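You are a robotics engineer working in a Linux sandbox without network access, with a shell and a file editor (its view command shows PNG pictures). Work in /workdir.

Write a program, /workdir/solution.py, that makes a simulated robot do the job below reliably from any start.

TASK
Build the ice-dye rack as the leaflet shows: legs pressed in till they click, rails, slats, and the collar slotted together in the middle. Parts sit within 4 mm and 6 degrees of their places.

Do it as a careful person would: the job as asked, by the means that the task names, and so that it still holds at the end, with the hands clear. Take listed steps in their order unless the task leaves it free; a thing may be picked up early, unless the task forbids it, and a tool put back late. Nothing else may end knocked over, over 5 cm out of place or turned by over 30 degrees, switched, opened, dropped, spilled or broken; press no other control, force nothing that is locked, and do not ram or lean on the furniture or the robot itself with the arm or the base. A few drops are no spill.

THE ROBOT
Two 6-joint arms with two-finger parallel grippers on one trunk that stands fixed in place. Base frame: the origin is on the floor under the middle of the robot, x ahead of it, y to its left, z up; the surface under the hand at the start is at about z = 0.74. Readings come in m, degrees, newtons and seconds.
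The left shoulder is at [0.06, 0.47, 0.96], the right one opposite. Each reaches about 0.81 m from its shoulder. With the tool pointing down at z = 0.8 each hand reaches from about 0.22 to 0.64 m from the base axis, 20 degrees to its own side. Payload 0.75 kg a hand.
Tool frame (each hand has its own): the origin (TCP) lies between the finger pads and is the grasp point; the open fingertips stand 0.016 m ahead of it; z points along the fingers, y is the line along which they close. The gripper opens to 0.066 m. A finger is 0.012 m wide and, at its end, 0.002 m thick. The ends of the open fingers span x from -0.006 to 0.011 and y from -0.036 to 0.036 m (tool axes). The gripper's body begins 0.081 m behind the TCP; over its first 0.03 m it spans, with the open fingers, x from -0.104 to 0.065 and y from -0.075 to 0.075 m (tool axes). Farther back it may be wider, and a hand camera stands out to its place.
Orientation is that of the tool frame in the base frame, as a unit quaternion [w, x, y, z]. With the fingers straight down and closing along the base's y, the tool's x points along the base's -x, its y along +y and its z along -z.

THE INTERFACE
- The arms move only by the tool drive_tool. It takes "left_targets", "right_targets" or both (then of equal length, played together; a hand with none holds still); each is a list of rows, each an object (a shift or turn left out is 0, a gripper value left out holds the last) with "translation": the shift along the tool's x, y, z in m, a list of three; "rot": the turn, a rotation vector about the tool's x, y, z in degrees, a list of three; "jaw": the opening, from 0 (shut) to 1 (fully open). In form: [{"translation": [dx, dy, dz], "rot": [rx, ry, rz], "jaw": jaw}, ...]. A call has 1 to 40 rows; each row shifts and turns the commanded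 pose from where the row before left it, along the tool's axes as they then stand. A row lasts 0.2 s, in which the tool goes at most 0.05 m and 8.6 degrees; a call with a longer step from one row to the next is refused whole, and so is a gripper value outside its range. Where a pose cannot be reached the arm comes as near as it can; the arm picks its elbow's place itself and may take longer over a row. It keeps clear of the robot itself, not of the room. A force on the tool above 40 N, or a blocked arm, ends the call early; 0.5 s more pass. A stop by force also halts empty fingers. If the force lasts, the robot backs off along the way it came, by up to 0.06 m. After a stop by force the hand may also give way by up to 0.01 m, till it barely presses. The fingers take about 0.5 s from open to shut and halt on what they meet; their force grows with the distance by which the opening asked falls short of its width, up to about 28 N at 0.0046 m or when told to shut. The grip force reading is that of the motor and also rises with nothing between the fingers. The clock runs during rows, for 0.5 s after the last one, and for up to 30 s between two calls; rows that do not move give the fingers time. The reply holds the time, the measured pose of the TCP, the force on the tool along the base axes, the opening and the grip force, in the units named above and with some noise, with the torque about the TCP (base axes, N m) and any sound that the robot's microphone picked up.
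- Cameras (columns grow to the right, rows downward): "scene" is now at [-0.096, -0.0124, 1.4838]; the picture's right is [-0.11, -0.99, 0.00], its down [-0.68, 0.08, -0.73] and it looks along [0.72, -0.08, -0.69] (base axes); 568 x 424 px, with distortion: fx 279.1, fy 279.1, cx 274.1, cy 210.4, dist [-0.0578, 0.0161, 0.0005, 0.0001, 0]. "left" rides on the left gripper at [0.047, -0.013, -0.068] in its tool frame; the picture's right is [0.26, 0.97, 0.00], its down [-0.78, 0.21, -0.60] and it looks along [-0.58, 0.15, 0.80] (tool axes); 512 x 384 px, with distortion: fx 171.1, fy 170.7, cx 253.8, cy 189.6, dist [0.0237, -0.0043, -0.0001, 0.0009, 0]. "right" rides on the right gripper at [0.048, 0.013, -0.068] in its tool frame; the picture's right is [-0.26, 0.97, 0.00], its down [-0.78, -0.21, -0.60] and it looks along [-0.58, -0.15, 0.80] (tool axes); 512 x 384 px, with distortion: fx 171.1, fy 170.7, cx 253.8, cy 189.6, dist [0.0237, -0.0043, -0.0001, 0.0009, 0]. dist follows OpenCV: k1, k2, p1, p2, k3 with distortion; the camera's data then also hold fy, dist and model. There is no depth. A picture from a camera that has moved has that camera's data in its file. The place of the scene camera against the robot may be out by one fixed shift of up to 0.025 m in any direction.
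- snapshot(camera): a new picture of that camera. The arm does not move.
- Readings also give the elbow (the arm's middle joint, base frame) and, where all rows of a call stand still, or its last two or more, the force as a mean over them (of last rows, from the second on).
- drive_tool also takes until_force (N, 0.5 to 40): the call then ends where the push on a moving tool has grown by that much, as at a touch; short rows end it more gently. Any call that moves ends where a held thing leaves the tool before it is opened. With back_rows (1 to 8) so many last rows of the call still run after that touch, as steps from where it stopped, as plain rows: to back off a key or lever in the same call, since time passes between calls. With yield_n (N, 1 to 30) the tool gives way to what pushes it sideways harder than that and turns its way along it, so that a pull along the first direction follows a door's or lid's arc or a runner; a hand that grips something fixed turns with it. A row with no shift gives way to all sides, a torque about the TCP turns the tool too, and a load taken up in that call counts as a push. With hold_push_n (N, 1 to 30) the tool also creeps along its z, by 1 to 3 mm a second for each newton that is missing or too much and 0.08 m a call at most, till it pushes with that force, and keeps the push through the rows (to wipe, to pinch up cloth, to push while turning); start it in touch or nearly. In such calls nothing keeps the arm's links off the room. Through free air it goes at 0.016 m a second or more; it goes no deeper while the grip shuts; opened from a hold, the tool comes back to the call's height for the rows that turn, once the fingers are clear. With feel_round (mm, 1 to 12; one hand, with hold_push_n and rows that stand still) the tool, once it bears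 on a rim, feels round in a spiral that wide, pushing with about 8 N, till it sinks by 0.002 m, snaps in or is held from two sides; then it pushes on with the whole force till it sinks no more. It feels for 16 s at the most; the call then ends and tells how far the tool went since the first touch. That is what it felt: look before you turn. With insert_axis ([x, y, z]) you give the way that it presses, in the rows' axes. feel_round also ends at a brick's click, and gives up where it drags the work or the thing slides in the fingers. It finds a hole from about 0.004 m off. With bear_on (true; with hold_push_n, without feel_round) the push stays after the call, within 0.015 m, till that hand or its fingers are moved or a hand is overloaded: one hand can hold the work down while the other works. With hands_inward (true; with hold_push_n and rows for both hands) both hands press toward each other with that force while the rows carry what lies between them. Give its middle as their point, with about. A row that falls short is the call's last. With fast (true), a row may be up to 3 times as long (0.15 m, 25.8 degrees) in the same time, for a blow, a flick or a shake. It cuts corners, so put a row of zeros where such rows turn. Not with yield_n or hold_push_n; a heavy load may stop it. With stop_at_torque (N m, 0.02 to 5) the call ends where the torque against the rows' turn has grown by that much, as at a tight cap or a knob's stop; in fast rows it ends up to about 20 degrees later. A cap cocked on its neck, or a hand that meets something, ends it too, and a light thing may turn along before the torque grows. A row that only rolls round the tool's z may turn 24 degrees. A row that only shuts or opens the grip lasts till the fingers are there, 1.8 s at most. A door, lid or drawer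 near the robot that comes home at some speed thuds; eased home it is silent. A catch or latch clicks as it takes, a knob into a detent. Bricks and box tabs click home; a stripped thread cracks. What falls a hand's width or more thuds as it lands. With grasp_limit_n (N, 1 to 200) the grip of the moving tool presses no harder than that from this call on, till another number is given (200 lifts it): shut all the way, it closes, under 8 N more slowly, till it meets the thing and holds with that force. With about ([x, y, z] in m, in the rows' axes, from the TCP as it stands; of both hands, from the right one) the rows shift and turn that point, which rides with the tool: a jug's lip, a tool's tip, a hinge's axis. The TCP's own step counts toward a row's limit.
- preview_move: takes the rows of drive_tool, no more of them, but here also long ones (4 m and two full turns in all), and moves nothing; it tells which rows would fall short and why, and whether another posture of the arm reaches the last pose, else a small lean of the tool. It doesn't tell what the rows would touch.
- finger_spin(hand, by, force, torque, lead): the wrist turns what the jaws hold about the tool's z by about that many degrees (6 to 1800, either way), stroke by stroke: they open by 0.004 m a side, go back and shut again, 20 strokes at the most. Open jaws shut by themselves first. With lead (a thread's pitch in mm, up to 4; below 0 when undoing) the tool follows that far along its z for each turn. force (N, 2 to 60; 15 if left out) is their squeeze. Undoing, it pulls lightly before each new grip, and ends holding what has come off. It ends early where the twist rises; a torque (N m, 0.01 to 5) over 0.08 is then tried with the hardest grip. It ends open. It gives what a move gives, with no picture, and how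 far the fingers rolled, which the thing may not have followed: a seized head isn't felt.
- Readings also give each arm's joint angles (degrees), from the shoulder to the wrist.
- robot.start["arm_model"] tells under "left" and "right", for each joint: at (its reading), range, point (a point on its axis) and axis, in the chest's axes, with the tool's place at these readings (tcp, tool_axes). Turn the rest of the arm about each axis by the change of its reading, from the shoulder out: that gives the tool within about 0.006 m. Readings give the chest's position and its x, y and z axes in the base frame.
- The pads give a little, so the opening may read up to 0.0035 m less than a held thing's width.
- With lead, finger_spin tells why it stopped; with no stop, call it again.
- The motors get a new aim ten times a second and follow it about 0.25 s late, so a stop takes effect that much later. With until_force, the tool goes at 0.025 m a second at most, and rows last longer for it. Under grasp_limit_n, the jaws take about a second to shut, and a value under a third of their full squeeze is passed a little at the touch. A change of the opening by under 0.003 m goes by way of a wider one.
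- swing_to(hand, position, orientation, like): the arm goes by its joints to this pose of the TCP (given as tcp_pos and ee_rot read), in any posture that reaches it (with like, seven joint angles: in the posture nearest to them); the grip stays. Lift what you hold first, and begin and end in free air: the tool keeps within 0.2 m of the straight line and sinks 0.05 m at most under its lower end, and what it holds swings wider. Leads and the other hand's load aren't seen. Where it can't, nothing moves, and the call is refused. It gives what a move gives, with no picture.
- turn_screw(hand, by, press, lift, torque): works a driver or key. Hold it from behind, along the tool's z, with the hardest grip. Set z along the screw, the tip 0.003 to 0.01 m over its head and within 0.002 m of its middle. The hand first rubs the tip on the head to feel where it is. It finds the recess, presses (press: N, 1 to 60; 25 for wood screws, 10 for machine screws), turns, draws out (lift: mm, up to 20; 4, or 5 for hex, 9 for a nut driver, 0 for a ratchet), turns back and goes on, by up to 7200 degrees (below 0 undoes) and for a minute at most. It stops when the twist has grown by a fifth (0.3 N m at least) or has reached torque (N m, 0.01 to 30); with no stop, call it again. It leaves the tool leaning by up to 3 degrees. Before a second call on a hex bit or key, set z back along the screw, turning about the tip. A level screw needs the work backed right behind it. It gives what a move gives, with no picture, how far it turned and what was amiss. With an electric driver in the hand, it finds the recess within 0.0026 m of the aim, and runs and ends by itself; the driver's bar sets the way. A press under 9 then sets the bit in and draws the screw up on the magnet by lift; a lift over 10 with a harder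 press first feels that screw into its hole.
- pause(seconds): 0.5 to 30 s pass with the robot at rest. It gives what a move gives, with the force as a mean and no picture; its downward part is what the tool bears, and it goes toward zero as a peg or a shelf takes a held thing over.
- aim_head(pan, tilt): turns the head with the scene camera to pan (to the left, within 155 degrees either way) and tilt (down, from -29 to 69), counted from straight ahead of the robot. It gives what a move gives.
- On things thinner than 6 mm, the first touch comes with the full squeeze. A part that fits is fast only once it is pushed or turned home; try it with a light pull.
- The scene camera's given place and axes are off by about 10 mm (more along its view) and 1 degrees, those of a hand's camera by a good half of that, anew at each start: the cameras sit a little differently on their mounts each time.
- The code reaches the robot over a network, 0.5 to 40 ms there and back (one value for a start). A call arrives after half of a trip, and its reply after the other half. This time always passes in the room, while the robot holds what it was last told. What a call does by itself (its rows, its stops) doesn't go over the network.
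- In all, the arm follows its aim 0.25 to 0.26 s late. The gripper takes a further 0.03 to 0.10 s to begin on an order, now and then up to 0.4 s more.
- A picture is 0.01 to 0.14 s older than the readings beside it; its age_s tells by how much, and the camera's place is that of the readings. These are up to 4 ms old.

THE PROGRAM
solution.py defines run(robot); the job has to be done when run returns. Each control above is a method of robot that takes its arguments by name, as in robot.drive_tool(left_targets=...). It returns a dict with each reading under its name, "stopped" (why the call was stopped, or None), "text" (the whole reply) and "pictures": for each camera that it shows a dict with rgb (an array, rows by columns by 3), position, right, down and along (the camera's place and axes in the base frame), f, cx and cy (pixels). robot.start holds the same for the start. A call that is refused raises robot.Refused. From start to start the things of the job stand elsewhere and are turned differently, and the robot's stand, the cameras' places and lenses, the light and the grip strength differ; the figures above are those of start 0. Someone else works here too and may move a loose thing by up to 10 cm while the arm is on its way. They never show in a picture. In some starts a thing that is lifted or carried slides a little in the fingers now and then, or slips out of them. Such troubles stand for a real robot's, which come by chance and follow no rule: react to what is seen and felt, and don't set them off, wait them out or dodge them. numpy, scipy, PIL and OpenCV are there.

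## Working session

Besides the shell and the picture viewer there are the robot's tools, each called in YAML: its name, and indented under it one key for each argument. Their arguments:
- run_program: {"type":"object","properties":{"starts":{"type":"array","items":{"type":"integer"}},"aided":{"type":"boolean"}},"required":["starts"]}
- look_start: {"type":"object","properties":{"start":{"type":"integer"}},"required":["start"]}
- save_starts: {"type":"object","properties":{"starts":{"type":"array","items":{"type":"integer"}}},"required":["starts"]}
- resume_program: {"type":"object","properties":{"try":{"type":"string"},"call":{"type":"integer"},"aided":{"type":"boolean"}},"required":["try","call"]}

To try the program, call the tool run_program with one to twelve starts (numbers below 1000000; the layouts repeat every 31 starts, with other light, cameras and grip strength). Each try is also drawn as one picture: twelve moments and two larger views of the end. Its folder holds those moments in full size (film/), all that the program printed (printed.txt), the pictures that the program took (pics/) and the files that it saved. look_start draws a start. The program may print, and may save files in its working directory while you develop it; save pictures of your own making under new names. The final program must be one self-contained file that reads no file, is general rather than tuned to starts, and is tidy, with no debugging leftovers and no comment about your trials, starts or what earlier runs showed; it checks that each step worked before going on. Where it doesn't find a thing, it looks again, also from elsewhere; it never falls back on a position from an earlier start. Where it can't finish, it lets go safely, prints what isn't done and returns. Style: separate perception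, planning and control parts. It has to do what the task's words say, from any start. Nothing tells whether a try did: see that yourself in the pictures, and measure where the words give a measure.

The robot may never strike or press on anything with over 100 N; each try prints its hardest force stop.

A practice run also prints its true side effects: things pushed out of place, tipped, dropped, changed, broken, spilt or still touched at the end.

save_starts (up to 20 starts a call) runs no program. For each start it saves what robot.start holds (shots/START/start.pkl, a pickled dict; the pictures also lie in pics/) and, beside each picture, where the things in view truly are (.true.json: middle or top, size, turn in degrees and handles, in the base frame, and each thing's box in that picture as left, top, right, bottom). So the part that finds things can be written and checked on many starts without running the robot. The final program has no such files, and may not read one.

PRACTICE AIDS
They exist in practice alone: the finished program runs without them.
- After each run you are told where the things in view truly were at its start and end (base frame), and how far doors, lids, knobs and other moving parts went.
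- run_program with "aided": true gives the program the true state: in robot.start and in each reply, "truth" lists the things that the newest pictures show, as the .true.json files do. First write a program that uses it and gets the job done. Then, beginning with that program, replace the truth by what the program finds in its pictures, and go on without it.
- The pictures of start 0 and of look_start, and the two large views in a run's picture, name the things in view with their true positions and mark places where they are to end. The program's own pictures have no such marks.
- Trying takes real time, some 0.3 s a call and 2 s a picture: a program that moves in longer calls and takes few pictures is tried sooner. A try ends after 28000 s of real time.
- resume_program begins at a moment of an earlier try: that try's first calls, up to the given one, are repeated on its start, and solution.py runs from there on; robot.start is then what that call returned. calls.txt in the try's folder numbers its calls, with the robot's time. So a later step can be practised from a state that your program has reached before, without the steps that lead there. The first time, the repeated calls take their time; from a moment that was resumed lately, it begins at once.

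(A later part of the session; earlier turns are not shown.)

```bash
cd /workdir && cat src/d_view.py src/e_belief.py
```

```text
# ======================================================================================
# Perception, part 1: one picture
# ======================================================================================
GAMMA = 2.2


def ramp(value, low, high):
    return np.clip((value - low) / (high - low), 0, 1)


def sample(image, uv):
    """Bilinear look-up of an image at pixel positions of any leading shape."""
    flat = np.asarray(uv, np.float32).reshape(-1, 2)
    rows = -(-max(len(flat), 1) // 1024)
    grid = np.zeros((rows * 1024, 2), np.float32)
    grid[:len(flat)] = flat
    values = cv2.remap(image, grid.reshape(rows, 1024, 2), None, cv2.INTER_LINEAR, borderMode=cv2.BORDER_REPLICATE)
    return values.reshape((-1,) + image.shape[2:])[:len(flat)].reshape(np.shape(uv)[:-1] + image.shape[2:])


class Picture:
    """A camera picture with its lens, and maps of how well each pixel matches the parts' colours."""

    def __init__(self, data):
        self.rgb = np.asarray(data['rgb'], np.float32)
        self.height, self.width = self.rgb.shape[:2]
        self.focal = np.array([data['f'], data.get('fy', data['f'])])
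        self.centre = np.array([data['cx'], data['cy']])
        self.dist = np.array(data.get('dist', np.zeros(5)), float)
        self.given = camera_pose(data)
        self.smooth = cv2.GaussianBlur(self.rgb, (0, 0), 0.6)
        self.light = cv2.GaussianBlur((self.rgb / 255) ** GAMMA, (0, 0), 0.6)
        self.maps, self.slopes = self._colour_maps(), {}

    def _colour_maps(self):
        logs = np.log(self.smooth + 10)
        coarse = logs[::4, ::4].reshape(-1, 3)
        tint = coarse - coarse[:, 1:2]
        plain = (coarse[:, 1] > math.log(70)) & (coarse.max(1) < math.log(255)) & (np.abs(tint).max(1) < 0.6)
        plain &= (tint[:, 0] > -0.1) & (tint[:, 2] < 0.1)
        if plain.sum() > 200:
            warmth = tint[:, 0] - tint[:, 2]
            logs = logs - np.median(tint[plain & (warmth <= np.percentile(warmth[plain], 45))], 0).astype(np.float32)
        r, g, b = np.moveaxis(logs, 2, 0)
        self.level = np.ascontiguousarray((r + g + b) / 3)
        tinted = np.maximum(np.maximum(r, g), b) - np.minimum(np.minimum(r, g), b)
        self.neutral = ramp(tinted, 0.42, 0.2)
        return {'green': ramp(g - np.maximum(r, b), 0.08, 0.3) * ramp(b - r, 0.42, 0.25),
                'blue': ramp(b - np.maximum(r, g), 0.1, 0.4),
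                'orange': ramp(r - g, 0.2, 0.45) * ramp(r - b, 0.4, 0.7),
                'grey': ramp(tinted, 0.24, 0.1)}

    def project(self, points):
        """Pixels of points given in the camera's frame."""
        xy = points[..., :2] / np.maximum(points[..., 2:], 1e-3)
        x, y = xy[..., 0], xy[..., 1]
        r2 = np.minimum(x * x + y * y, 4.0)
        k1, k2, p1, p2, k3 = self.dist
        radial = 1 + r2 * (k1 + r2 * (k2 + r2 * k3))
        bent = np.stack([x * radial + 2 * p1 * x * y + p2 * (r2 + 2 * x * x),
                         y * radial + 2 * p2 * x * y + p1 * (r2 + 2 * y * y)], -1)
        return bent * self.focal + self.centre

    def rays(self, uv):
        """Directions in the camera's frame, with z = 1, through pixels."""
        points = np.concatenate([(uv - self.centre) / self.focal, np.ones(np.shape(uv)[:-1] + (1,))], -1)
        for _ in range(5):
            points[..., :2] += (uv - self.project(points)) / self.focal
        return points

    def inside(self, uv, margin=4):
        return ((uv[..., 0] > margin) & (uv[..., 0] < self.width - 1 - margin)
                & (uv[..., 1] > margin) & (uv[..., 1] < self.height - 1 - margin))

    def paint(self, mask, points):
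        """Fills the outline of a convex solid whose corners are given in the camera's frame."""
        ahead = points[:, 2] > 0.005
        if ahead.any():
            front, back = points[ahead][:, None], points[~ahead][None]
            cuts = front + (back - front) * (front[..., 2:] - 0.005) / (front[..., 2:] - back[..., 2:])
            uv = self.project(np.vstack([points[ahead], cuts.reshape(-1, 3)]))
            cv2.fillConvexPoly(mask, cv2.convexHull(np.round(uv.clip(-8000, 8000) * 4).astype(np.int32)), 1, cv2.LINE_8, 2)

    def slope(self, colour, blur):
        """A saturated gradient field that points into things of that colour (or toward the brighter side)."""
        key = (colour if colour in self.maps else 'level', blur)
        if key not in self.slopes:
            soft = cv2.GaussianBlur(self.maps.get(colour, self.level), (0, 0), blur)
            field = np.dstack([cv2.Sobel(soft, cv2.CV_32F, *order, scale=1 / 8) for order in ((1, 0), (0, 1))])
            knee = (0.12 if colour in self.maps else 0.07) / math.hypot(blur, 0.9)
            self.slopes[key] = field / (np.linalg.norm(field, axis=2, keepdims=True) + np.float32(knee))
        return self.slopes[key]


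class Edges:
    """The edge samples of one shape as a picture should show them."""

    def __init__(self, picture, shape, T, blockers=(), cover=None, spacing=1.5):
        """T is the shape's pose in the camera's frame; blockers are (shape, pose) pairs; cover masks the fingers."""
        self.picture, self.shape = picture, shape
        eye = inv(T)[:3, 3]
        table = shape.outline(eye)
        points = apply(T, table[:, :3])
        uv = picture.project(points)
        step = picture.project(points + table[:, 3:6] @ T[:3, :3].T) - uv
        length = np.linalg.norm(step, axis=1)
        normal = unit(step)[:, ::-1] * (1, -1)

        def across(vectors):
            return ((picture.project(points + 0.1 * vectors @ T[:3, :3].T) - uv) * normal).sum(1) * 10

        normal *= np.where(across(table[:, 6:9] * MM) > 0, -1, 1)[:, None]
        rim, near, far = table[:, 9] > 0, np.abs(across(table[:, 11:14])), np.abs(across(table[:, 14:17]))
        keep = (points[:, 2] > 0.02) & (rim | (np.minimum(near, far) > 2.5))
        ticks = np.floor(np.cumsum(np.where(keep, np.minimum(length, spacing), 0)) / spacing + 0.5)
        keep &= np.diff(ticks, prepend=0) > 0
        keep[keep] = ~shape.hides(eye, table[keep, :3])
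        self.possible = int((keep & rim).sum())
        keep &= picture.inside(uv)
        if cover is not None:
            keep[keep] = ~cover[uv[keep, 1].astype(int), uv[keep, 0].astype(int)]
        for other, placed in blockers:
            if keep.any():
                back = inv(placed)
                keep[keep] = ~other.hides(back[:3, 3], apply(back, points[keep]))
        self.local, self.uv, self.normal, self.rim = table[keep, :3], uv[keep], normal[keep], rim[keep]
        self.weight = table[keep, 10] * np.maximum(length[keep], spacing) / 1.5
        self.count = len(self.uv)

    def subset(self, rows):
        part = copy.copy(self)
        for name in ('local', 'uv', 'normal', 'rim', 'weight'):
            setattr(part, name, getattr(self, name)[rows])
        part.count = len(part.uv)
        return part

    def search(self, reach):
        """For each sample, the offset along its normal to the best edge within reach pixels, and its quality."""
        picture, colour = self.picture, self.shape.colour
        steps = np.arange(-2 * reach - 5, 2 * reach + 6) * 0.5
        line = self.uv[:, None] + self.normal[:, None] * steps[:, None]
        side = self.normal[:, None, ::-1] * (0.8, -0.8)
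        profile = (sample(picture.smooth, line - side) + sample(picture.smooth, line + side)) / 2
        change = profile[:, 2:] - profile[:, :-2]
        strength = np.linalg.norm(change, axis=2)[:, 3:-3]
        left, here, right = strength[:, :-2], strength[:, 1:-1], strength[:, 2:]
        noise = 2.0 + 0.02 * profile[:, 5:-5].mean(2)
        quality = here ** 2 / (here ** 2 + noise ** 2 * 2) * (here >= left) * (here > right)
        rim = self.rim[:, None]
        if colour in picture.maps:
            member = sample(picture.maps[colour], line)
            a, b = np.maximum(member[:, 1:-9], member[:, :-10]), member[:, 10:]
            quality *= np.where(rim, a * (1 - 0.7 * b), 0.6 * a * b)
        elif colour == 'dark':
            contrast = np.log((profile[:, :-10].mean(2) + 10) / (profile[:, 10:].mean(2) + 10))
            quality *= np.where(rim, ramp(contrast, -0.05, -0.4), 0.3 * ramp(np.abs(contrast), 0.5, 0.3))
        else:
            quality *= (change.sum(2)[:, 4:-4] < 0) * sample(picture.neutral, line)[:, 3:-7]
        offsets = steps[5:-5]
        best = (quality * np.exp(-0.5 * (offsets / (0.8 * reach)) ** 2)).argmax(1)
        rows = np.arange(self.count)
        return self.pinpoint(offsets[best]), quality[rows, best]

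    def pinpoint(self, offsets):
        """Refines edge offsets in linear light, where blur doesn't favour the brighter side."""
        steps = np.arange(-5, 6) * 0.5
        line = self.uv[:, None] + self.normal[:, None] * (offsets[:, None] + steps)[..., None]
        side = self.normal[:, None, ::-1] * (0.8, -0.8)
        profile = sample(self.picture.light, line - side) + sample(self.picture.light, line + side)
        change = profile[:, 2:] - profile[:, :-2]
        rise = (change * unit(change[:, 3:6].sum(1))[:, None]).sum(2)
        peak = rise[:, 2:-2].argmax(1) + 2
        rows = np.arange(self.count)
        l, c, r = rise[rows, peak - 2], rise[rows, peak], rise[rows, peak + 2]
        return offsets + steps[peak + 1] + (0.5 * (l - r) / np.minimum(l - 2 * c + r, -1e-6)).clip(-0.5, 0.5)

    def gradient(self, points):
        """How each sample's offset along its normal changes with its position in the camera's frame."""
        pull = self.normal * self.picture.focal / points[:, 2:]
        return np.c_[pull, -(pull * points[:, :2]).sum(1) / points[:, 2]]

    def agreement(self, uv, blur):
        """Per sample, how well the picture shows its edge at the pixels uv (any number of trials)."""
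        along = -(sample(self.picture.slope(self.shape.colour, blur), uv) * self.normal.astype(np.float32)).sum(-1)
        return np.where(self.rim, -along if self.shape.colour == 'dark' else along, 0) * self.picture.inside(uv, 1)


def square_root(covariance):
    values, vectors = np.linalg.eigh(covariance)
    return vectors * np.sqrt(values.clip(0, None))


def image_motion(picture, camera, points, pivot):
    """Pixel motion (N, 2, 6) of points (camera frame) per nudge about pivot, given in the camera's parent frame."""
    depth = points[:, 2]
    rows = np.zeros((len(points), 2, 3))
    rows[:, 0, 0], rows[:, 1, 1] = picture.focal[0] / depth, picture.focal[1] / depth
    rows[:, :, 2] = -picture.focal * points[:, :2] / depth[:, None] ** 2
    rows = rows @ camera[:3, :3].T
    return np.concatenate([rows, cross((apply(camera, points) - pivot)[:, None], rows)], 2)


def best_overlay(edge_sets, motions, root, rng, trials=1500):
    """The likeliest displacement (a draw from root @ normal) that lays the silhouettes onto the picture's edges."""
    total = sum(e.rim.sum() for e in edge_sets)
    picks = [np.flatnonzero(e.rim)[::max(1, round(min(total / 260, e.rim.sum() / 25)))] for e in edge_sets]
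    modes = [m[p] @ root for m, p in zip(motions, picks)]
    stacked = np.concatenate(modes).reshape(-1, root.shape[1])
    if len(stacked) < 16:
        return np.zeros(len(root))
    _, size, basis = np.linalg.svd(stacked / math.sqrt(len(stacked) / 2), full_matrices=False)
    if size[0] < 0.8:
        return np.zeros(len(root))
    modes = [(m @ basis.T).astype(np.float32) for m in modes]
    parts = [e.subset(p) for e, p in zip(edge_sets, picks)]
    worth = sum(e.weight.clip(0, 1).sum() for e in parts)
    draws = rng.normal(size=(int(trials * min(1, size[0] * size[1] / 30 + 0.15)), len(size))) * 1.3
    draws[:, 3:] *= 0.3
    draws[0] = 0
    for blur, spread in ((3.0, 2.0), (2.0, 1.2), (1.2, 0.6), (1.0, 0.3), (0.8, 0)):
        score = -0.004 * (draws ** 2).sum(1)
        for e, m in zip(parts, modes):
            uv = e.uv.astype(np.float32) + (draws.astype(np.float32) @ m.reshape(-1, len(size)).T).reshape(len(draws), -1, 2)
            score += e.agreement(uv, blur) @ e.weight.clip(0, 1) / worth
        best = draws[np.argsort(-score)[:int(4 + 10 * spread)]]
        noise = rng.normal(size=(300 // len(best), len(best), len(size))) * np.minimum(spread / (size + 1e-9), 0.6)
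        noise[0] = 0
        draws = (best + noise).reshape(-1, len(size))
    return root @ basis.T @ best[0]


# ======================================================================================
# Perception, part 2: one Kalman filter over the cameras, the arms and the parts
# ======================================================================================
class Part:
    """A thing on the table. Its pose is kept relative to its parent: None (the room), a hand, or the pan.

    A lost part didn't show where it was expected; it stays an obstacle there until it is found or forgotten.
    One without sightings can't be tracked, only found afresh.
    """

    def __init__(self, kind, rows):
        self.kind, self.shape, self.rows = kind, SHAPES[kind], rows
        self.parent = self.local = None
        self.lost = True
        self.sightings = 0
        self.seat = None


class Belief:
    """The estimated errors of the scene camera and both arms, the parts' poses, and their joint covariance."""

    def __init__(self, start):
        self.arms = {hand: Arm(start, hand) for hand in HANDS}
        self.rows = {'scene': slice(0, 6), 'left': slice(6, 36), 'right': slice(36, 66)}
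        self.errors = np.zeros(66)
        kinds = [kind for kind, count in COUNTS.items() for _ in range(count + SPARES.get(kind, 0))]
        self.parts = [Part(kind, slice(66 + 6 * i, 72 + 6 * i)) for i, kind in enumerate(kinds)]
        self.board, self.pan = self.parts[:2]
        doubt = np.r_[np.full(3, 15 * MM), np.full(3, 1.0 * DEG), Arm.DOUBT, Arm.DOUBT, np.zeros(6 * len(kinds))]
        self.P = np.diag(doubt ** 2)
        self.q, self.gap, self.seen_at = {}, {}, {}
        self.read(start)

    def read(self, reading):
        for hand in HANDS:
            self.q[hand] = self.arms[hand].inverse(read_pose(reading, hand))
            self.gap[hand] = max(0.0, reading[hand + '_finger_gap'])
        self._cache = {}

    def error(self, hand):
        return self.errors[self.rows[hand]]

    def pose(self, thing):
        return self.locate(thing)[0]

    def locate(self, thing):
        """The pose of a hand or a part, and the Jacobian from the filter's state to its nudge."""
        if thing not in self._cache:
            T, J = np.eye(4), np.zeros((6, len(self.P)))
            if thing in HANDS:
                T, J[:, self.rows[thing]] = self.arms[thing].true_pose(self.q[thing], self.error(thing))
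            elif thing is not None:
                T, J = self._child(thing.parent, thing.local, thing.rows)
            self._cache[thing] = T, J
        return self._cache[thing]

    def _child(self, parent, local, rows):
        base, J = self.locate(parent)
        T = base @ local
        J = lever(T[:3, 3] - base[:3, 3]) @ J
        J[:, rows] += both(base[:3, :3])
        return T, J

    def camera(self, name, given):
        if name == 'scene':
            return self._child(None, nudged(given, self.errors[self.rows[name]]), self.rows[name])
        end = self.rows[name].stop
        return self._child(name, nudged(self.arms[name].mount, self.error(name)[Arm.MOUNT]), slice(end - 6, end))

    def relative(self, located, origin):
        """The pose of one located thing and the Jacobian of its nudge as seen from another."""
        (T, J), (base, J_base) = located, origin
        return T, J - lever(T[:3, 3] - base[:3, 3]) @ J_base

    def doubt(self, thing, origin):
        """The covariance of thing's pose relative to origin, in the room's axes."""
        J = self.relative(self.locate(thing), self.locate(origin))[1]
        return J @ self.P @ J.T

    def loosen(self, part, covariance):
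        """Adds doubt, given in the room's axes, to a part's pose."""
        turn = both(self.pose(part.parent)[:3, :3])
        self.P[part.rows, part.rows] += turn.T @ covariance @ turn

    def wander(self, part):
        """How far a part may have been jogged, or have slid in the fingers."""
        T = self.pose(part)
        if part.parent in HANDS:
            tool = self.pose(part.parent)
            arm = lever(T[:3, 3] - tool[:3, 3])
            return arm @ spread(np.array([5, 0.2, 5]), np.array([0.6, 7, 0.4]), tool[:3, :3]) @ arm.T
        if part is self.pan:
            return spread(np.array([8, 8, 0.1]), np.array([0.02, 0.02, 3]))
        if part.kind == 'leg':
            return spread(6, np.array([5, 5, 0.1]), T[:3, :3])
        if part.parent is None and apply(T, part.shape.corners)[:, 2].min() < BOARD_TOP + 0.012:
            return spread(np.array([7, 7, 1.5]), np.array([1.2, 1.2, 4]))
        return spread(np.array([8, 5, 3]), np.array([4, 2.5, 4]), T[:3, :3])

    def age(self, hand):
        """The arm's local error is only as well known as the posture is near that of the last picture."""
        keep = math.exp(-norm(self.q[hand] - self.seen_at.get(hand, self.q[hand])) / (30 * DEG))
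        self.seen_at[hand] = self.q[hand]
        rows = np.arange(len(self.P))[self.rows[hand]][Arm.SLACK]
        self.errors[rows] *= keep
        self.P[rows] *= keep
        self.P[:, rows] *= keep
        self.P[rows, rows] += (1 - keep ** 2 + 0.04) * Arm.DOUBT[Arm.SLACK] ** 2
        self._cache = {}

    def put(self, part, T, covariance, parent=None):
        """Starts a part afresh at a pose in its parent's frame."""
        part.parent, part.local = parent, T
        self.P[part.rows] = self.P[:, part.rows] = 0
        self.P[part.rows, part.rows] = covariance
        self._cache = {}

    def forget(self, part):
        self.put(part, None, np.zeros((6, 6)))
        part.lost, part.seat, part.sightings = True, None, 0

    def mislay(self, part):
        """The part isn't where it was taken to be. It has to be found afresh, first near that place."""
        x, y, _ = self.pose(part)[:3, 3]
        self.put(part, flat_pose(x, y, BOARD_TOP, 0), spread(20, 5))
        part.lost, part.seat, part.sightings = True, None, 0

    def drop_doubles(self):
        """Where two entries have come to mean the same part, forgets the less trusted one."""
        for part in sorted(self.loose(), key=lambda part: part.sightings):
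            if any(other is not part and not other.lost and coincide(part.shape, self.pose(part), self.pose(other))
                   for other in self.of_kind(part.kind)):
                self.forget(part)

    def attach(self, part, parent):
        """From now on the part rides with parent."""
        origin = self.locate(parent)
        T, J = self.relative(self.locate(part), origin)
        F = np.eye(len(self.P))
        F[part.rows] = both(origin[0][:3, :3]).T @ J
        self.P = F @ self.P @ F.T
        part.parent, part.local = parent, inv(origin[0]) @ T
        self._cache = {}

    def shift(self, part, T):
        """Moves a part's estimate to T and leaves its covariance."""
        part.local = inv(self.pose(part.parent)) @ T
        self._cache = {}

    def fuse(self, predict, measured, information, pull=np.zeros(6)):
        """Iterated update by a measured pose. predict() gives the expected pose and its Jacobian."""
        total = np.zeros(len(self.P))
        for _ in range(3):
            expected, H = predict()
            cross_covariance = self.P @ H.T
            gain = cross_covariance @ np.linalg.inv(np.eye(6) + information @ H @ cross_covariance)
            step = gain @ (information @ (difference(measured, expected) + H @ total) + pull) - total
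            total += step
            self._correct(step)
            if np.abs(step).max() < 0.003:
                break
        self.P -= gain @ information @ cross_covariance.T
        self.P = (self.P + self.P.T) / 2

    def _correct(self, step):
        self.errors += step[:len(self.errors)]
        for part in self.parts:
            if part.local is not None:
                part.local = nudged(part.local, step[part.rows])
        self._cache = {}

    def pin(self, thing, origin, T, information):
        """Fuses the knowledge that thing lies at T in origin's frame; information is in origin's axes."""
        def predict():
            base = self.locate(origin)
            placed, J = self.relative(self.locate(thing), base)
            return inv(base[0]) @ placed, both(base[0][:3, :3]).T @ J

        self.fuse(predict, T, information)

    def of_kind(self, kind):
        return [part for part in self.parts if part.kind == kind]

    def loose(self, kind=None):
        """The parts that lie about, neither seated nor held."""
        return [part for part in self.parts[2:] if kind in (None, part.kind)
                and not part.lost and part.seat is None and part.parent not in HANDS]

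    def things(self):
        """The pan and every part that may be in the way of a hand."""
        return [part for part in self.parts[1:] if part.local is not None and part.parent not in HANDS]

    def held(self):
        return next((part for part in self.parts if part.parent in HANDS), None)

    def can_vanish(self, part):
        """Whether a poor match may mean that the part has gone: not so with what is held, clicked in or built upon."""
        if part is self.pan:
            return not any(rail.seat and not rail.lost for rail in self.of_kind('rail'))
        return part is not self.board and part.parent not in HANDS and not (part.kind == 'leg' and part.seat)

    def missing(self):
        """The kinds of which not all parts are known."""
        return [kind for kind, count in COUNTS.items() if sum(not part.lost for part in self.of_kind(kind)) < count]
```

```bash
cd /workdir && cat src/f_sight.py
```

```text
# ======================================================================================
# Perception, part 3: matching the models to a picture, and finding parts afresh
# ======================================================================================
QUARTER_X, QUARTER_Y = rot(EX * math.pi / 2), rot(EY * math.pi / 2)
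RESTING = {
    'leg': [np.eye(3), QUARTER_Y, QUARTER_Y.T],
    'slat': [np.eye(3)],
    'rail': [np.eye(3), QUARTER_X, QUARTER_X.T, QUARTER_X @ QUARTER_X],
    'long wall': [np.eye(3), QUARTER_X, QUARTER_X.T, QUARTER_X @ QUARTER_X],
    'short wall': [np.eye(3), QUARTER_X, QUARTER_X.T, QUARTER_X @ QUARTER_X],
    'pan': [np.eye(3)],
    'board': [np.eye(3)]}
PASS_MARK = {'green': 0.6, 'blue': 0.62, 'orange': 0.62, 'white': 0.55, 'dark': 0.58, 'plain': 0.5, 'grey': 0.4}
FIND_MARK = {'green': (0.7, 0.5), 'blue': (0.7, 0.5), 'orange': (0.68, 0.5), 'white': (0.88, 0.88), 'dark': (0.7, 0.65),
             'plain': (0.58, 0.4), 'grey': (0.45, 0.3)}


class Match:
    """A shape fitted to a picture's edges, starting from the pose T with covariance S."""

    def __init__(self, view, shape, T, S, blockers=(), covered=True):
        self.view, self.shape, self.covered = view, shape, covered
        self.blockers = view.in_front(shape, T, blockers)
        self.pose, self.score, self.good, self.passable = T, 0.0, False, False
        edges = self._edges(T)
        self.seen, self.size = edges.rim.sum() / max(edges.possible, 1), edges.weight.clip(0, 1)[edges.rim].sum()
        if self.size < 12:
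            return
        root, total = square_root(S), np.zeros(6)
        motion = image_motion(view.picture, view.camera, apply(view.inward @ T, edges.local), T[:3, 3])
        blur = math.sqrt(np.mean((np.einsum('ni,nij->nj', edges.normal, motion) @ root) ** 2) * 6)
        if blur > 1.6:
            total = best_overlay([edges], [motion], root, view.rng)
            edges = None
        for reach in (4, 3, 2, 2):
            self.pose = nudged(T, total)
            edges = edges or self._edges(self.pose)
            if edges.count < 10:
                return
            step, moved = self._refine(edges, reach if blur > 0.8 else 2, root, total)
            total, self.edges, edges = total + step, edges, None
            if moved < 0.35:
                break
        self.pose = nudged(T, total)
        self.surprise = norm(np.linalg.lstsq(root, total, rcond=1e-4)[0])
        self.good = self.score > PASS_MARK[shape.colour] and self.balance > 0.3
        self.passable = self.good or (self.score > 0.75 * PASS_MARK[shape.colour] and self.balance > 0.2 and self.surprise < 3.5)

    def _edges(self, T):
        return Edges(self.view.picture, self.shape, self.view.inward @ T, self.blockers,
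                     self.view.cover if self.covered else None)

    def _refine(self, edges, reach, root, total):
        """Robust least squares for a nudge and a swelling of the outline; returns the nudge and its size in pixels."""
        offsets, quality = edges.search(reach)
        arms = edges.local @ self.pose[:3, :3].T
        pull = edges.gradient(apply(self.view.inward @ self.pose, edges.local)) @ self.view.camera[:3, :3].T
        J = np.c_[pull, cross(arms, pull), edges.rim]
        prior = np.zeros((7, 7))
        prior[:6, :6], prior[6, 6] = root @ root.T, 0.2 ** 2
        start, step = np.r_[total, 0], np.zeros(7)
        trust = edges.weight * quality / 0.5 ** 2 / max(1.0, edges.weight.sum() / 150)
        for width in (reach * 0.8, reach * 0.5, 0.8, 0.6):
            weight = trust / (1 + ((offsets - J @ step) / width) ** 2) ** 2
            information = J.T @ (J * weight[:, None])
            step = np.linalg.solve(np.eye(7) + prior @ information, prior @ (J.T @ (weight * offsets)) - start)
        rest = offsets - J @ step
        gradient = J.T @ (weight * rest) + information[:, 6] * step[6]
        share = information[:6, 6] / (information[6, 6] + 1 / prior[6, 6])
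        self.information = information[:6, :6] - np.outer(share, information[6, :6])
        self.pull = gradient[:6] - share * gradient[6]
        hits = (np.abs(rest) < 0.9) * ramp(quality, 0.1, 0.35)
        worth = edges.weight.clip(0, 1) * np.where(edges.rim, 1, 0.3)
        self.score = float(hits @ worth / (worth.sum() + 3))
        ways = edges.normal[edges.rim] * np.sqrt(worth[edges.rim])[:, None]
        met, every = ways.T @ (ways * hits[edges.rim, None]) + 2 * np.eye(2), ways.T @ ways + 2 * np.eye(2)
        self.balance = float(np.linalg.eigvals(np.linalg.solve(every, met)).real.min())
        return step[:6], float(np.abs(J[:, :6] @ step[:6]).max())


class View:
    """One picture, taken by the camera called name, at work on the belief."""

    def __init__(self, belief, name, data):
        self.belief, self.name, self.picture = belief, name, Picture(data)
        self.rng = np.random.default_rng(int(self.picture.rgb[::40, ::40].sum()))
        self.matches = {}
        self._aim()
        if name in HANDS:
            belief.age(name)
            self._fit_fingers()
        self._mask_robot()

    def _located(self):
        return self.belief.camera(self.name, self.picture.given)

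    def _aim(self):
        self.camera = self._located()[0]
        self.inward = inv(self.camera)

    def _expect(self, thing):
        T, J = self.belief.relative(self.belief.locate(thing), self._located())
        return T, J @ self.belief.P @ J.T

    def _fuse(self, thing, T, information, pull, floor):
        """Takes in a measured pose of thing; floor is the covariance that no picture gets below."""
        turn = both(self.camera[:3, :3]).T
        soften = np.linalg.inv(np.eye(6) + information @ floor)

        def predict():
            camera = self._located()
            placed, J = self.belief.relative(self.belief.locate(thing), camera)
            return inv(camera[0]) @ placed, both(camera[0][:3, :3]).T @ J

        self.belief.fuse(predict, self.inward @ T, turn @ soften @ information @ turn.T, turn @ soften @ pull)
        self._aim()

    def _accept(self, thing, match):
        reach = norm(match.pose[:3, 3] - self.camera[:3, 3])
        floor = spread(2.0, 0.3) if match.shape.colour == 'grey' else spread(0.12 + 0.8 * reach, 0.1)
        self._fuse(thing, match.pose, match.information, match.pull, floor)

    def _fit_fingers(self):
        """The open fingers' outline tells how the camera sits on the hand."""
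        self._aim()
        T, S = self._expect(self.name)
        if self.belief.gap[self.name] > 0.025 and np.trace(S[:3, :3]) > (0.25 * MM) ** 2:
            for _ in range(3):
                match = Match(self, make_fingers(round(self.belief.gap[self.name] / MM, 1)), T, S, covered=False)
                if match.good and match.score > 0.7:
                    return self._accept(self.name, match)

    def _mask_robot(self):
        """cover masks what the robot may hide; busy adds the other hand's fingers, which hide things only behind them."""
        belief, picture = self.belief, self.picture
        cover, busy = np.zeros((2, picture.height, picture.width), np.uint8)
        cube = np.array(list(itertools.product((-1, 1), repeat=3)))
        self.hands = []
        for hand in HANDS:
            tool, gap = belief.pose(hand), round(belief.gap[hand] / MM)
            if hand == self.name:
                for hull in make_fingers(gap).hulls:
                    picture.paint(cover, apply(self.inward @ tool, hull))
                continue
            self.hands.append((make_gripper(gap), tool))
            blur = min(0.02, 1.5 * math.sqrt(np.trace(self._expect(hand)[1][:3, :3]) / 3))
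            for hull in make_gripper(gap).hulls:
                picture.paint(busy, apply(self.inward, (apply(tool, hull)[:, None] + cube * blur).reshape(-1, 3)))
            joints = belief.arms[hand].chain(belief.q[hand] + belief.error(hand)[Arm.OFFSETS])[2]
            for a, b in ((joints[1] - EZ * 0.12, joints[1]), joints[1:3], joints[2:4]):
                picture.paint(cover, apply(self.inward, np.vstack([a + cube * (0.035 + blur), b + cube * (0.035 + blur)])))
        self.cover = cv2.dilate(cover, np.ones((7, 7), np.uint8)) > 0
        self.busy = self.cover | (busy > 0)

    def in_front(self, shape, T, others):
        """Those of the others, in the camera's frame, that may hide a part of the shape at T."""
        eye, near = self.camera[:3, 3], []
        reach = norm(T[:3, 3] - eye)
        for other, placed in others:
            along = np.clip((placed[:3, 3] - eye) @ (T[:3, 3] - eye) / reach ** 2, 0, 1)
            if norm(eye + along * (T[:3, 3] - eye) - placed[:3, 3]) < other.radius + shape.radius:
                near.append((other, self.inward @ placed))
        return near

    def _blockers(self, part):
        belief = self.belief
        return self.hands + [(p.shape, belief.pose(p)) for p in belief.parts
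                             if p is not part and p is not belief.board and not p.lost]

    def _near(self, part):
        point = apply(self.inward, self.belief.pose(part)[:3, 3])
        return self.name == 'scene' or (norm(point) < 0.32 + part.shape.radius and point[2] > -part.shape.radius)

    def align(self):
        """While a hand's camera is still far off, lays all known parts onto the picture together."""
        belief = self.belief
        parts = [p for p in belief.parts[1:] if not p.lost and p.parent not in HANDS and self._near(p)]
        for _ in range(2):
            T, S = self._expect(belief.pan)
            sets = [(Edges(self.picture, p.shape, self.inward @ belief.pose(p), cover=self.busy), belief.pose(p)) for p in parts]
            sets = [(edges, placed) for edges, placed in sets if edges.rim.sum() > 12]
            if not sets:
                return
            motions = [image_motion(self.picture, self.camera, apply(self.inward @ placed, edges.local), T[:3, 3])
                       for edges, placed in sets]
            if np.median((np.concatenate(motions) @ square_root(S)).std(2)) * math.sqrt(6) < 4:
                return
            found = nudged(T, best_overlay([edges for edges, _ in sets], motions, square_root(S), self.rng, 5000))
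            self._fuse(belief.pan, found, np.linalg.inv(0.12 * S + spread(1, 0.3)), np.zeros(6), np.zeros((6, 6)))

    def track(self, parts):
        """Refits known parts. One that should show but doesn't is looked for close by, and else counts as lost."""
        belief = self.belief
        for part in parts:
            in_own_shade = part.parent == self.name and part.kind == 'slat'
            if not part.sightings or in_own_shade or not self._near(part):
                continue
            T, S = self._expect(part)
            match = Match(self, part.shape, T, S, self._blockers(part))
            if match.size < 12:
                continue
            fixed = part is belief.board
            if not fixed and (not match.good or match.surprise > 5.5):
                moved = belief.wander(part)
                wider = Match(self, part.shape, T, S + moved, self._blockers(part))
                if wider.good and wider.score > match.score + (-0.05 if match.good else 0.12 * match.passable):
                    belief.loosen(part, moved)
                    match = wider
            self.matches[part] = match
            loose = part.parent is None and part.seat is None and len(RESTING[part.kind]) > 1
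            if loose and self.name != 'scene' and match.seen > 0.6 and match.score < 0.82:
                other = self._other_posture(part, match)
                if other:
                    self._adopt(part, other)
                    continue
            close = self.name != 'scene' and norm(T[:3, 3] - self.camera[:3, 3]) < 0.2 + part.shape.radius
            if match.good or (match.passable and close and not part.lost):
                self._accept(part, match)
                part.lost = False
                part.sightings += int(match.seen > 0.4)
            elif match.seen > 0.45 and belief.can_vanish(part) and (close or match.score < 0.3):
                part.lost = True
        belief.drop_doubles()

    def detect(self, kind):
        """Looks for the lost parts of a kind anywhere in the picture."""
        belief, tried = self.belief, []
        while any(part.lost for part in belief.of_kind(kind)):
            best, (evidence, free) = None, self._evidence(kind)
            for centre, yaw in self._seeds(kind, evidence, free, tried):
                tried.append(centre)
                matches = [self._try(kind, T) for T in self._postures(kind, centre, yaw)]
                best = max((m for m in matches if self._credible(m, evidence * free) and self._on_table(kind, m.pose[:3, 3])),
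                           key=lambda m: m.rank, default=None)
                if best:
                    break
            if best is None:
                return
            lost = [part for part in belief.of_kind(kind) if part.lost]
            self._adopt(min(lost, key=lambda p: 0.15 if p.local is None else norm(belief.pose(p)[:3, 3] - best.pose[:3, 3])), best)

    def _adopt(self, part, match):
        """Starts a part afresh from a find; only its resting height and level count as known beforehand."""
        if part is self.belief.pan and part.local is not None and match.pose[:3, 0] @ part.local[:3, 0] < 0:
            match.start, match.pose = (T @ flat_pose(0, 0, 0, math.pi) for T in (match.start, match.pose))
        upright_leg = part.kind == 'leg' and match.start[2, 2] > 0.9
        self.belief.put(part, match.start, match.doubt + spread(np.array([150, 150, 0]), EZ * 20 * (not upright_leg)))
        self._accept(part, match)
        part.lost, part.sightings, part.seat, self.matches[part] = False, 1, None, match

    def _other_posture(self, part, tracked):
        """A fresh fit of the part, resting on any side, if that is clearly better than the tracked fit."""
        T = self.belief.pose(part)
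        long_axis = T[:3, 0] if part.kind != 'leg' else T[:3, 2] if abs(T[2, 2]) < 0.7 else T[:3, 3] - self.camera[:3, 3]
        postures = self._postures(part.kind, T[:3, 3], math.atan2(long_axis[1], long_axis[0]))
        matches = [self._try(part.kind, other, part) for other in postures]
        best = max((m for m in matches if m.good and m.seen > 0.6), key=lambda m: m.rank, default=None)
        if best and best.score > FIND_MARK[part.shape.colour][0] and best.rank > self._rank(tracked) + 0.04:
            return best

    def _rank(self, match):
        """A fit's score, with favour for upright postures where the picture is coarse or shows the part edge-on."""
        eye = inv(match.pose)[:3, :] @ self.camera[:, 3]
        coarse, edge_on = norm(eye) / self.picture.focal[0] / MM, ramp(abs(unit(eye)[1]), 0.35, 0.15)
        favour = (0.02 + 0.04 * coarse) * (match.pose[2, 2] > 0.9) - (0.03 + 0.25 * edge_on) * (match.pose[2, 2] < -0.9)
        return match.score + favour + 0.1 * math.log(min(match.size + 1, 60))

    def _try(self, kind, T, part=None):
        heading = rot(EZ * yaw_of(T))
        if kind in ('board', 'pan'):
            doubt = spread(np.array([10, 10, 0.3]), np.array([0.03, 0.03, 2.5]))
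        elif kind == 'leg' and T[2, 2] > 0.9:
            doubt = spread(np.array([7, 7, 5]), np.array([0.7, 0.7, 0.1]))
        elif kind == 'leg':
            doubt = spread(np.array([4, 7, 8]), np.array([12, 5, 0.1]), T[:3, :3])
        else:
            doubt = spread(np.array([10, 7, 5]), np.array([4, 2.5, 4]), heading)
        J = lever(T[:3, 3] - self.camera[:3, 3]) @ self._located()[1]
        match = Match(self, SHAPES[kind], T, doubt + J @ self.belief.P @ J.T, self._blockers(part))
        match.start, match.doubt, match.rank = T, doubt, self._rank(match)
        return match

    def _credible(self, match, evidence):
        """Whether a new find is clear, has the right colour inside, and leaves room for what is known already."""
        score, balance = FIND_MARK[match.shape.colour]
        if not match.good or match.seen < 0.6 or match.score < score or match.balance < balance:
            return False
        edges = match.edges
        inside = sample(evidence, (edges.uv - 1.4 * edges.normal)[edges.rim]).mean()
        if match.shape.colour == 'dark':
            axis = apply(self.inward @ match.pose, np.linspace(-0.026, 0.016, 9)[:, None] * EZ)
            inside = min(inside - 0.05, sample(evidence, self.picture.project(axis)).mean() + 0.05)
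        return (match.shape.colour == 'plain' or inside > 0.55) and not any(
            coincide(p.shape, match.pose, self.belief.pose(p)) for p in self.belief.parts if not p.lost and p.shape is match.shape)

    def _on_table(self, kind, points):
        """Whether points lie where a part of that kind can be: on the table, and not behind the leaflet."""
        if self.belief.board.lost:
            return np.ones(np.shape(points)[:-1], bool)
        x, y, _ = np.moveaxis(apply(inv(self.belief.pose(self.belief.board)), points), -1, 0)
        if kind == 'pan':
            return (np.abs(x) < 0.12) & (np.abs(y) < 0.3)
        return (x > -0.196) & (x < np.where(np.abs(y) < 0.21, 0.205, 0.3)) & (y > -0.58) & (y < 0.53)

    def _postures(self, kind, centre, yaw):
        """The ways in which a part may rest where the line of sight through centre meets its support."""
        eye, belief = self.camera[:3, 3], self.belief
        supports = [BOARD_TOP if kind in ('board', 'pan') else BOARD_TOP - 2 * MM]
        for part in belief.parts:
            if part.seat is not None and not part.lost and part.kind in ('rail', 'slat', 'long wall'):
                top = belief.pose(part)[2, 3] + part.shape.half[2]
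                spot = eye + (centre - eye) * (top + 0.01 - eye[2]) / (centre[2] - eye[2])
                if norm(spot[:2] - belief.pose(belief.pan)[:2, 3]) < 0.15 and min(abs(top - z) for z in supports) > 0.01:
                    supports.append(top)
        for support, R in itertools.product(supports, RESTING[kind]):
            height = support + np.abs(R[2]) @ SHAPES[kind].half * (kind != 'board')
            yield pose(eye + (centre - eye) * (height - eye[2]) / (centre[2] - eye[2]), rot(EZ * yaw) @ R)

    def _board_level(self):
        """The board's brightness, or that of the whole picture if little of the board shows."""
        picture, board = self.picture, self.belief.board
        mask = np.zeros(self.busy.shape, np.uint8)
        if not board.lost:
            picture.paint(mask, apply(self.inward @ self.belief.pose(board), board.shape.hulls[0]))
        levels = picture.level[(mask > 0) & (picture.neutral > 0.5) & ~self.busy]
        return np.median(levels if len(levels) > 1000 else picture.level[~self.cover])

    def _evidence(self, kind):
        """For each pixel, how much it looks like a part of that kind, and whether it is still unaccounted for."""
        picture, belief, colour = self.picture, self.belief, SHAPES[kind].colour
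        taken = self.busy.astype(np.uint8)
        size = 2 * round(picture.focal[0] * 0.016 / max(0.06, self.camera[2, 3] - BOARD_TOP)) + 3
        if colour in picture.maps:
            evidence = picture.maps[colour]
        elif colour == 'plain':
            evidence = ramp(picture.level - self._board_level(), 0.02, 0.2) * picture.neutral
        elif colour == 'dark':
            hat = cv2.morphologyEx(picture.level, cv2.MORPH_BLACKHAT, np.ones((size, size), np.uint8))
            evidence = ramp(hat, 0.25, 0.6) * ramp(self._board_level() - picture.level, 0.45, 0.8)
            evidence *= 1 - np.max([picture.maps[tint] for tint in ('blue', 'green', 'orange')], 0)
        else:
            hat = cv2.morphologyEx(picture.level, cv2.MORPH_TOPHAT, np.ones((size, size), np.uint8))
            ground = cv2.medianBlur((picture.level * 45).clip(0, 255).astype(np.uint8), min(4 * size + 1, 99)) / 45
            evidence = ramp(np.minimum(hat, picture.level - ground), 0.04, 0.18) * picture.neutral
        for part in belief.parts:
            if not part.lost and (part.kind == kind or (part.kind, kind) == ('pan', 'slat')):
                for hull in part.shape.hulls[:-1] if part is belief.pan else part.shape.hulls:
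                    picture.paint(taken, apply(self.inward @ belief.pose(part), hull))
        return evidence.astype(np.float32), cv2.dilate(taken, np.ones((3, 3), np.uint8)) == 0

    def _seeds(self, kind, evidence, free, tried):
        """Places and headings at which a view from above shows a bar of the part's size, best first."""
        large = kind in ('board', 'pan')
        cell, level = (0.005 if large else 0.003), (BOARD_TOP if kind == 'board' else BOARD_TOP + 0.013)
        xs, ys = np.arange(0.15, 0.85, cell), np.arange(-0.75, 0.75, cell)
        grid = np.stack(np.broadcast_arrays(xs[None], ys[:, None], level), -1)
        points = apply(self.inward, grid)
        uv = self.picture.project(points)
        valid = self.picture.inside(uv) & (points[..., 2] > 0.03) & (sample(free.astype(np.float32), uv) > 0.5)
        if self.name != 'scene':
            valid &= np.linalg.norm(points, axis=2) < (0.6 if large else 0.42)
        top, valid = sample(evidence, uv) * valid, valid.astype(np.float32)
        best, heading = np.zeros(top.shape, np.float32), np.zeros(top.shape)
        for yaw in np.arange(-12, 13, 3) * DEG if kind == 'board' else np.arange(0, 180, 15 if kind == 'leg' else 5) * DEG:
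            kernels = bar_kernels(kind, round(yaw, 4), cell)
            inner, outer = (cv2.filter2D(top, -1, k, borderType=cv2.BORDER_CONSTANT) for k in kernels)
            if large:
                shown = [cv2.filter2D(valid, -1, k, borderType=cv2.BORDER_CONSTANT) for k in kernels]
                response = (inner / (shown[0] + 1e-3) - outer / (shown[1] + 1e-3)) * shown[0] * (np.minimum(*shown) > 0.4)
            else:
                step = np.round(np.array([math.sin(yaw), math.cos(yaw)]) * 2 * SHAPES[kind].half.max() / cell).astype(int)
                runs_on = np.maximum(np.roll(inner, step, (0, 1)), np.roll(inner, -step, (0, 1)))
                response = inner - 0.7 * outer - 0.4 * runs_on * (kind == 'leg')
            heading[response > best] = yaw
            best = np.maximum(best, response)
        best *= self._on_table(kind, grid)
        for centre in tried:
            best[np.linalg.norm(grid - centre, axis=2) < 0.012] = 0
        for _ in range(9):
            index = np.unravel_index(best.argmax(), best.shape)
            if best[index] < (0.03 if large else 0.16):
                return
            yield grid[index], heading[index]
            offset = (grid - grid[index]) @ rot(EZ * heading[index])
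            best[(np.abs(offset[..., 0]) < 0.6 * SHAPES[kind].half.max()) & (np.abs(offset[..., 1]) < 0.016)] = 0


@functools.lru_cache(maxsize=None)
def bar_kernels(kind, yaw, cell):
    """Averaging kernels for the inside of a part seen from above and for a band around it."""
    length, width, band = {'board': (170, 410, 20), 'pan': (135, 100, 15), 'leg': (26, 8, 10), 'slat': (90, 6, 10)}.get(
        kind, (SHAPES[kind].half[0] / MM, 12, 0))
    steps = np.arange(-1.0, 1.001, 1 / math.ceil(math.hypot(length + 20, width + 20) * MM / cell))
    x, y = np.meshgrid(*[steps * (len(steps) // 2) * cell / MM] * 2)
    along, across = np.abs(x * math.cos(yaw) + y * math.sin(yaw)), np.abs(y * math.cos(yaw) - x * math.sin(yaw))
    outside = np.maximum(along - length, across - width)
    inner = ramp(outside, 1.5, -1.5) * (outside > -max(20, 2 * band))
    outer = (outside > 3) & (along < length + max(band, 12) + 3) & (across < width + band + 3 * (band > 0))
    return [(k / k.sum()).astype(np.float32) for k in (inner, outer)]


class Eyes:
    """Takes pictures and works them into the belief."""

    def __init__(self, robot, belief):
        self.robot, self.belief = robot, belief

    def shoot(self, camera):
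        return self.robot.snapshot(camera=camera)['pictures'][camera]

    def study(self, camera, data, parts, search=()):
        view = View(self.belief, camera, data)
        if camera in HANDS:
            view.align()
        view.track(parts)
        for kind in search:
            view.detect(kind)
        return view

    def sweep(self, camera, search=()):
        """Refits all that is known, and looks for parts of the kinds named."""
        return self.study(camera, self.shoot(camera), self.belief.parts, search)

    def look(self, hand, *first):
        """A close look: the parts named, then the pan and the nearest others."""
        belief, here = self.belief, self.belief.pose(hand)[:3, 3]
        others = [p for p in belief.things() if not p.lost and p not in first and p is not belief.pan]
        others.sort(key=lambda p: p.shape.clearance(apply(inv(belief.pose(p)), [here]))[0])
        return self.study(hand, self.shoot(hand), list(first) + [belief.pan] * (belief.pan not in first) + others[:5])
```

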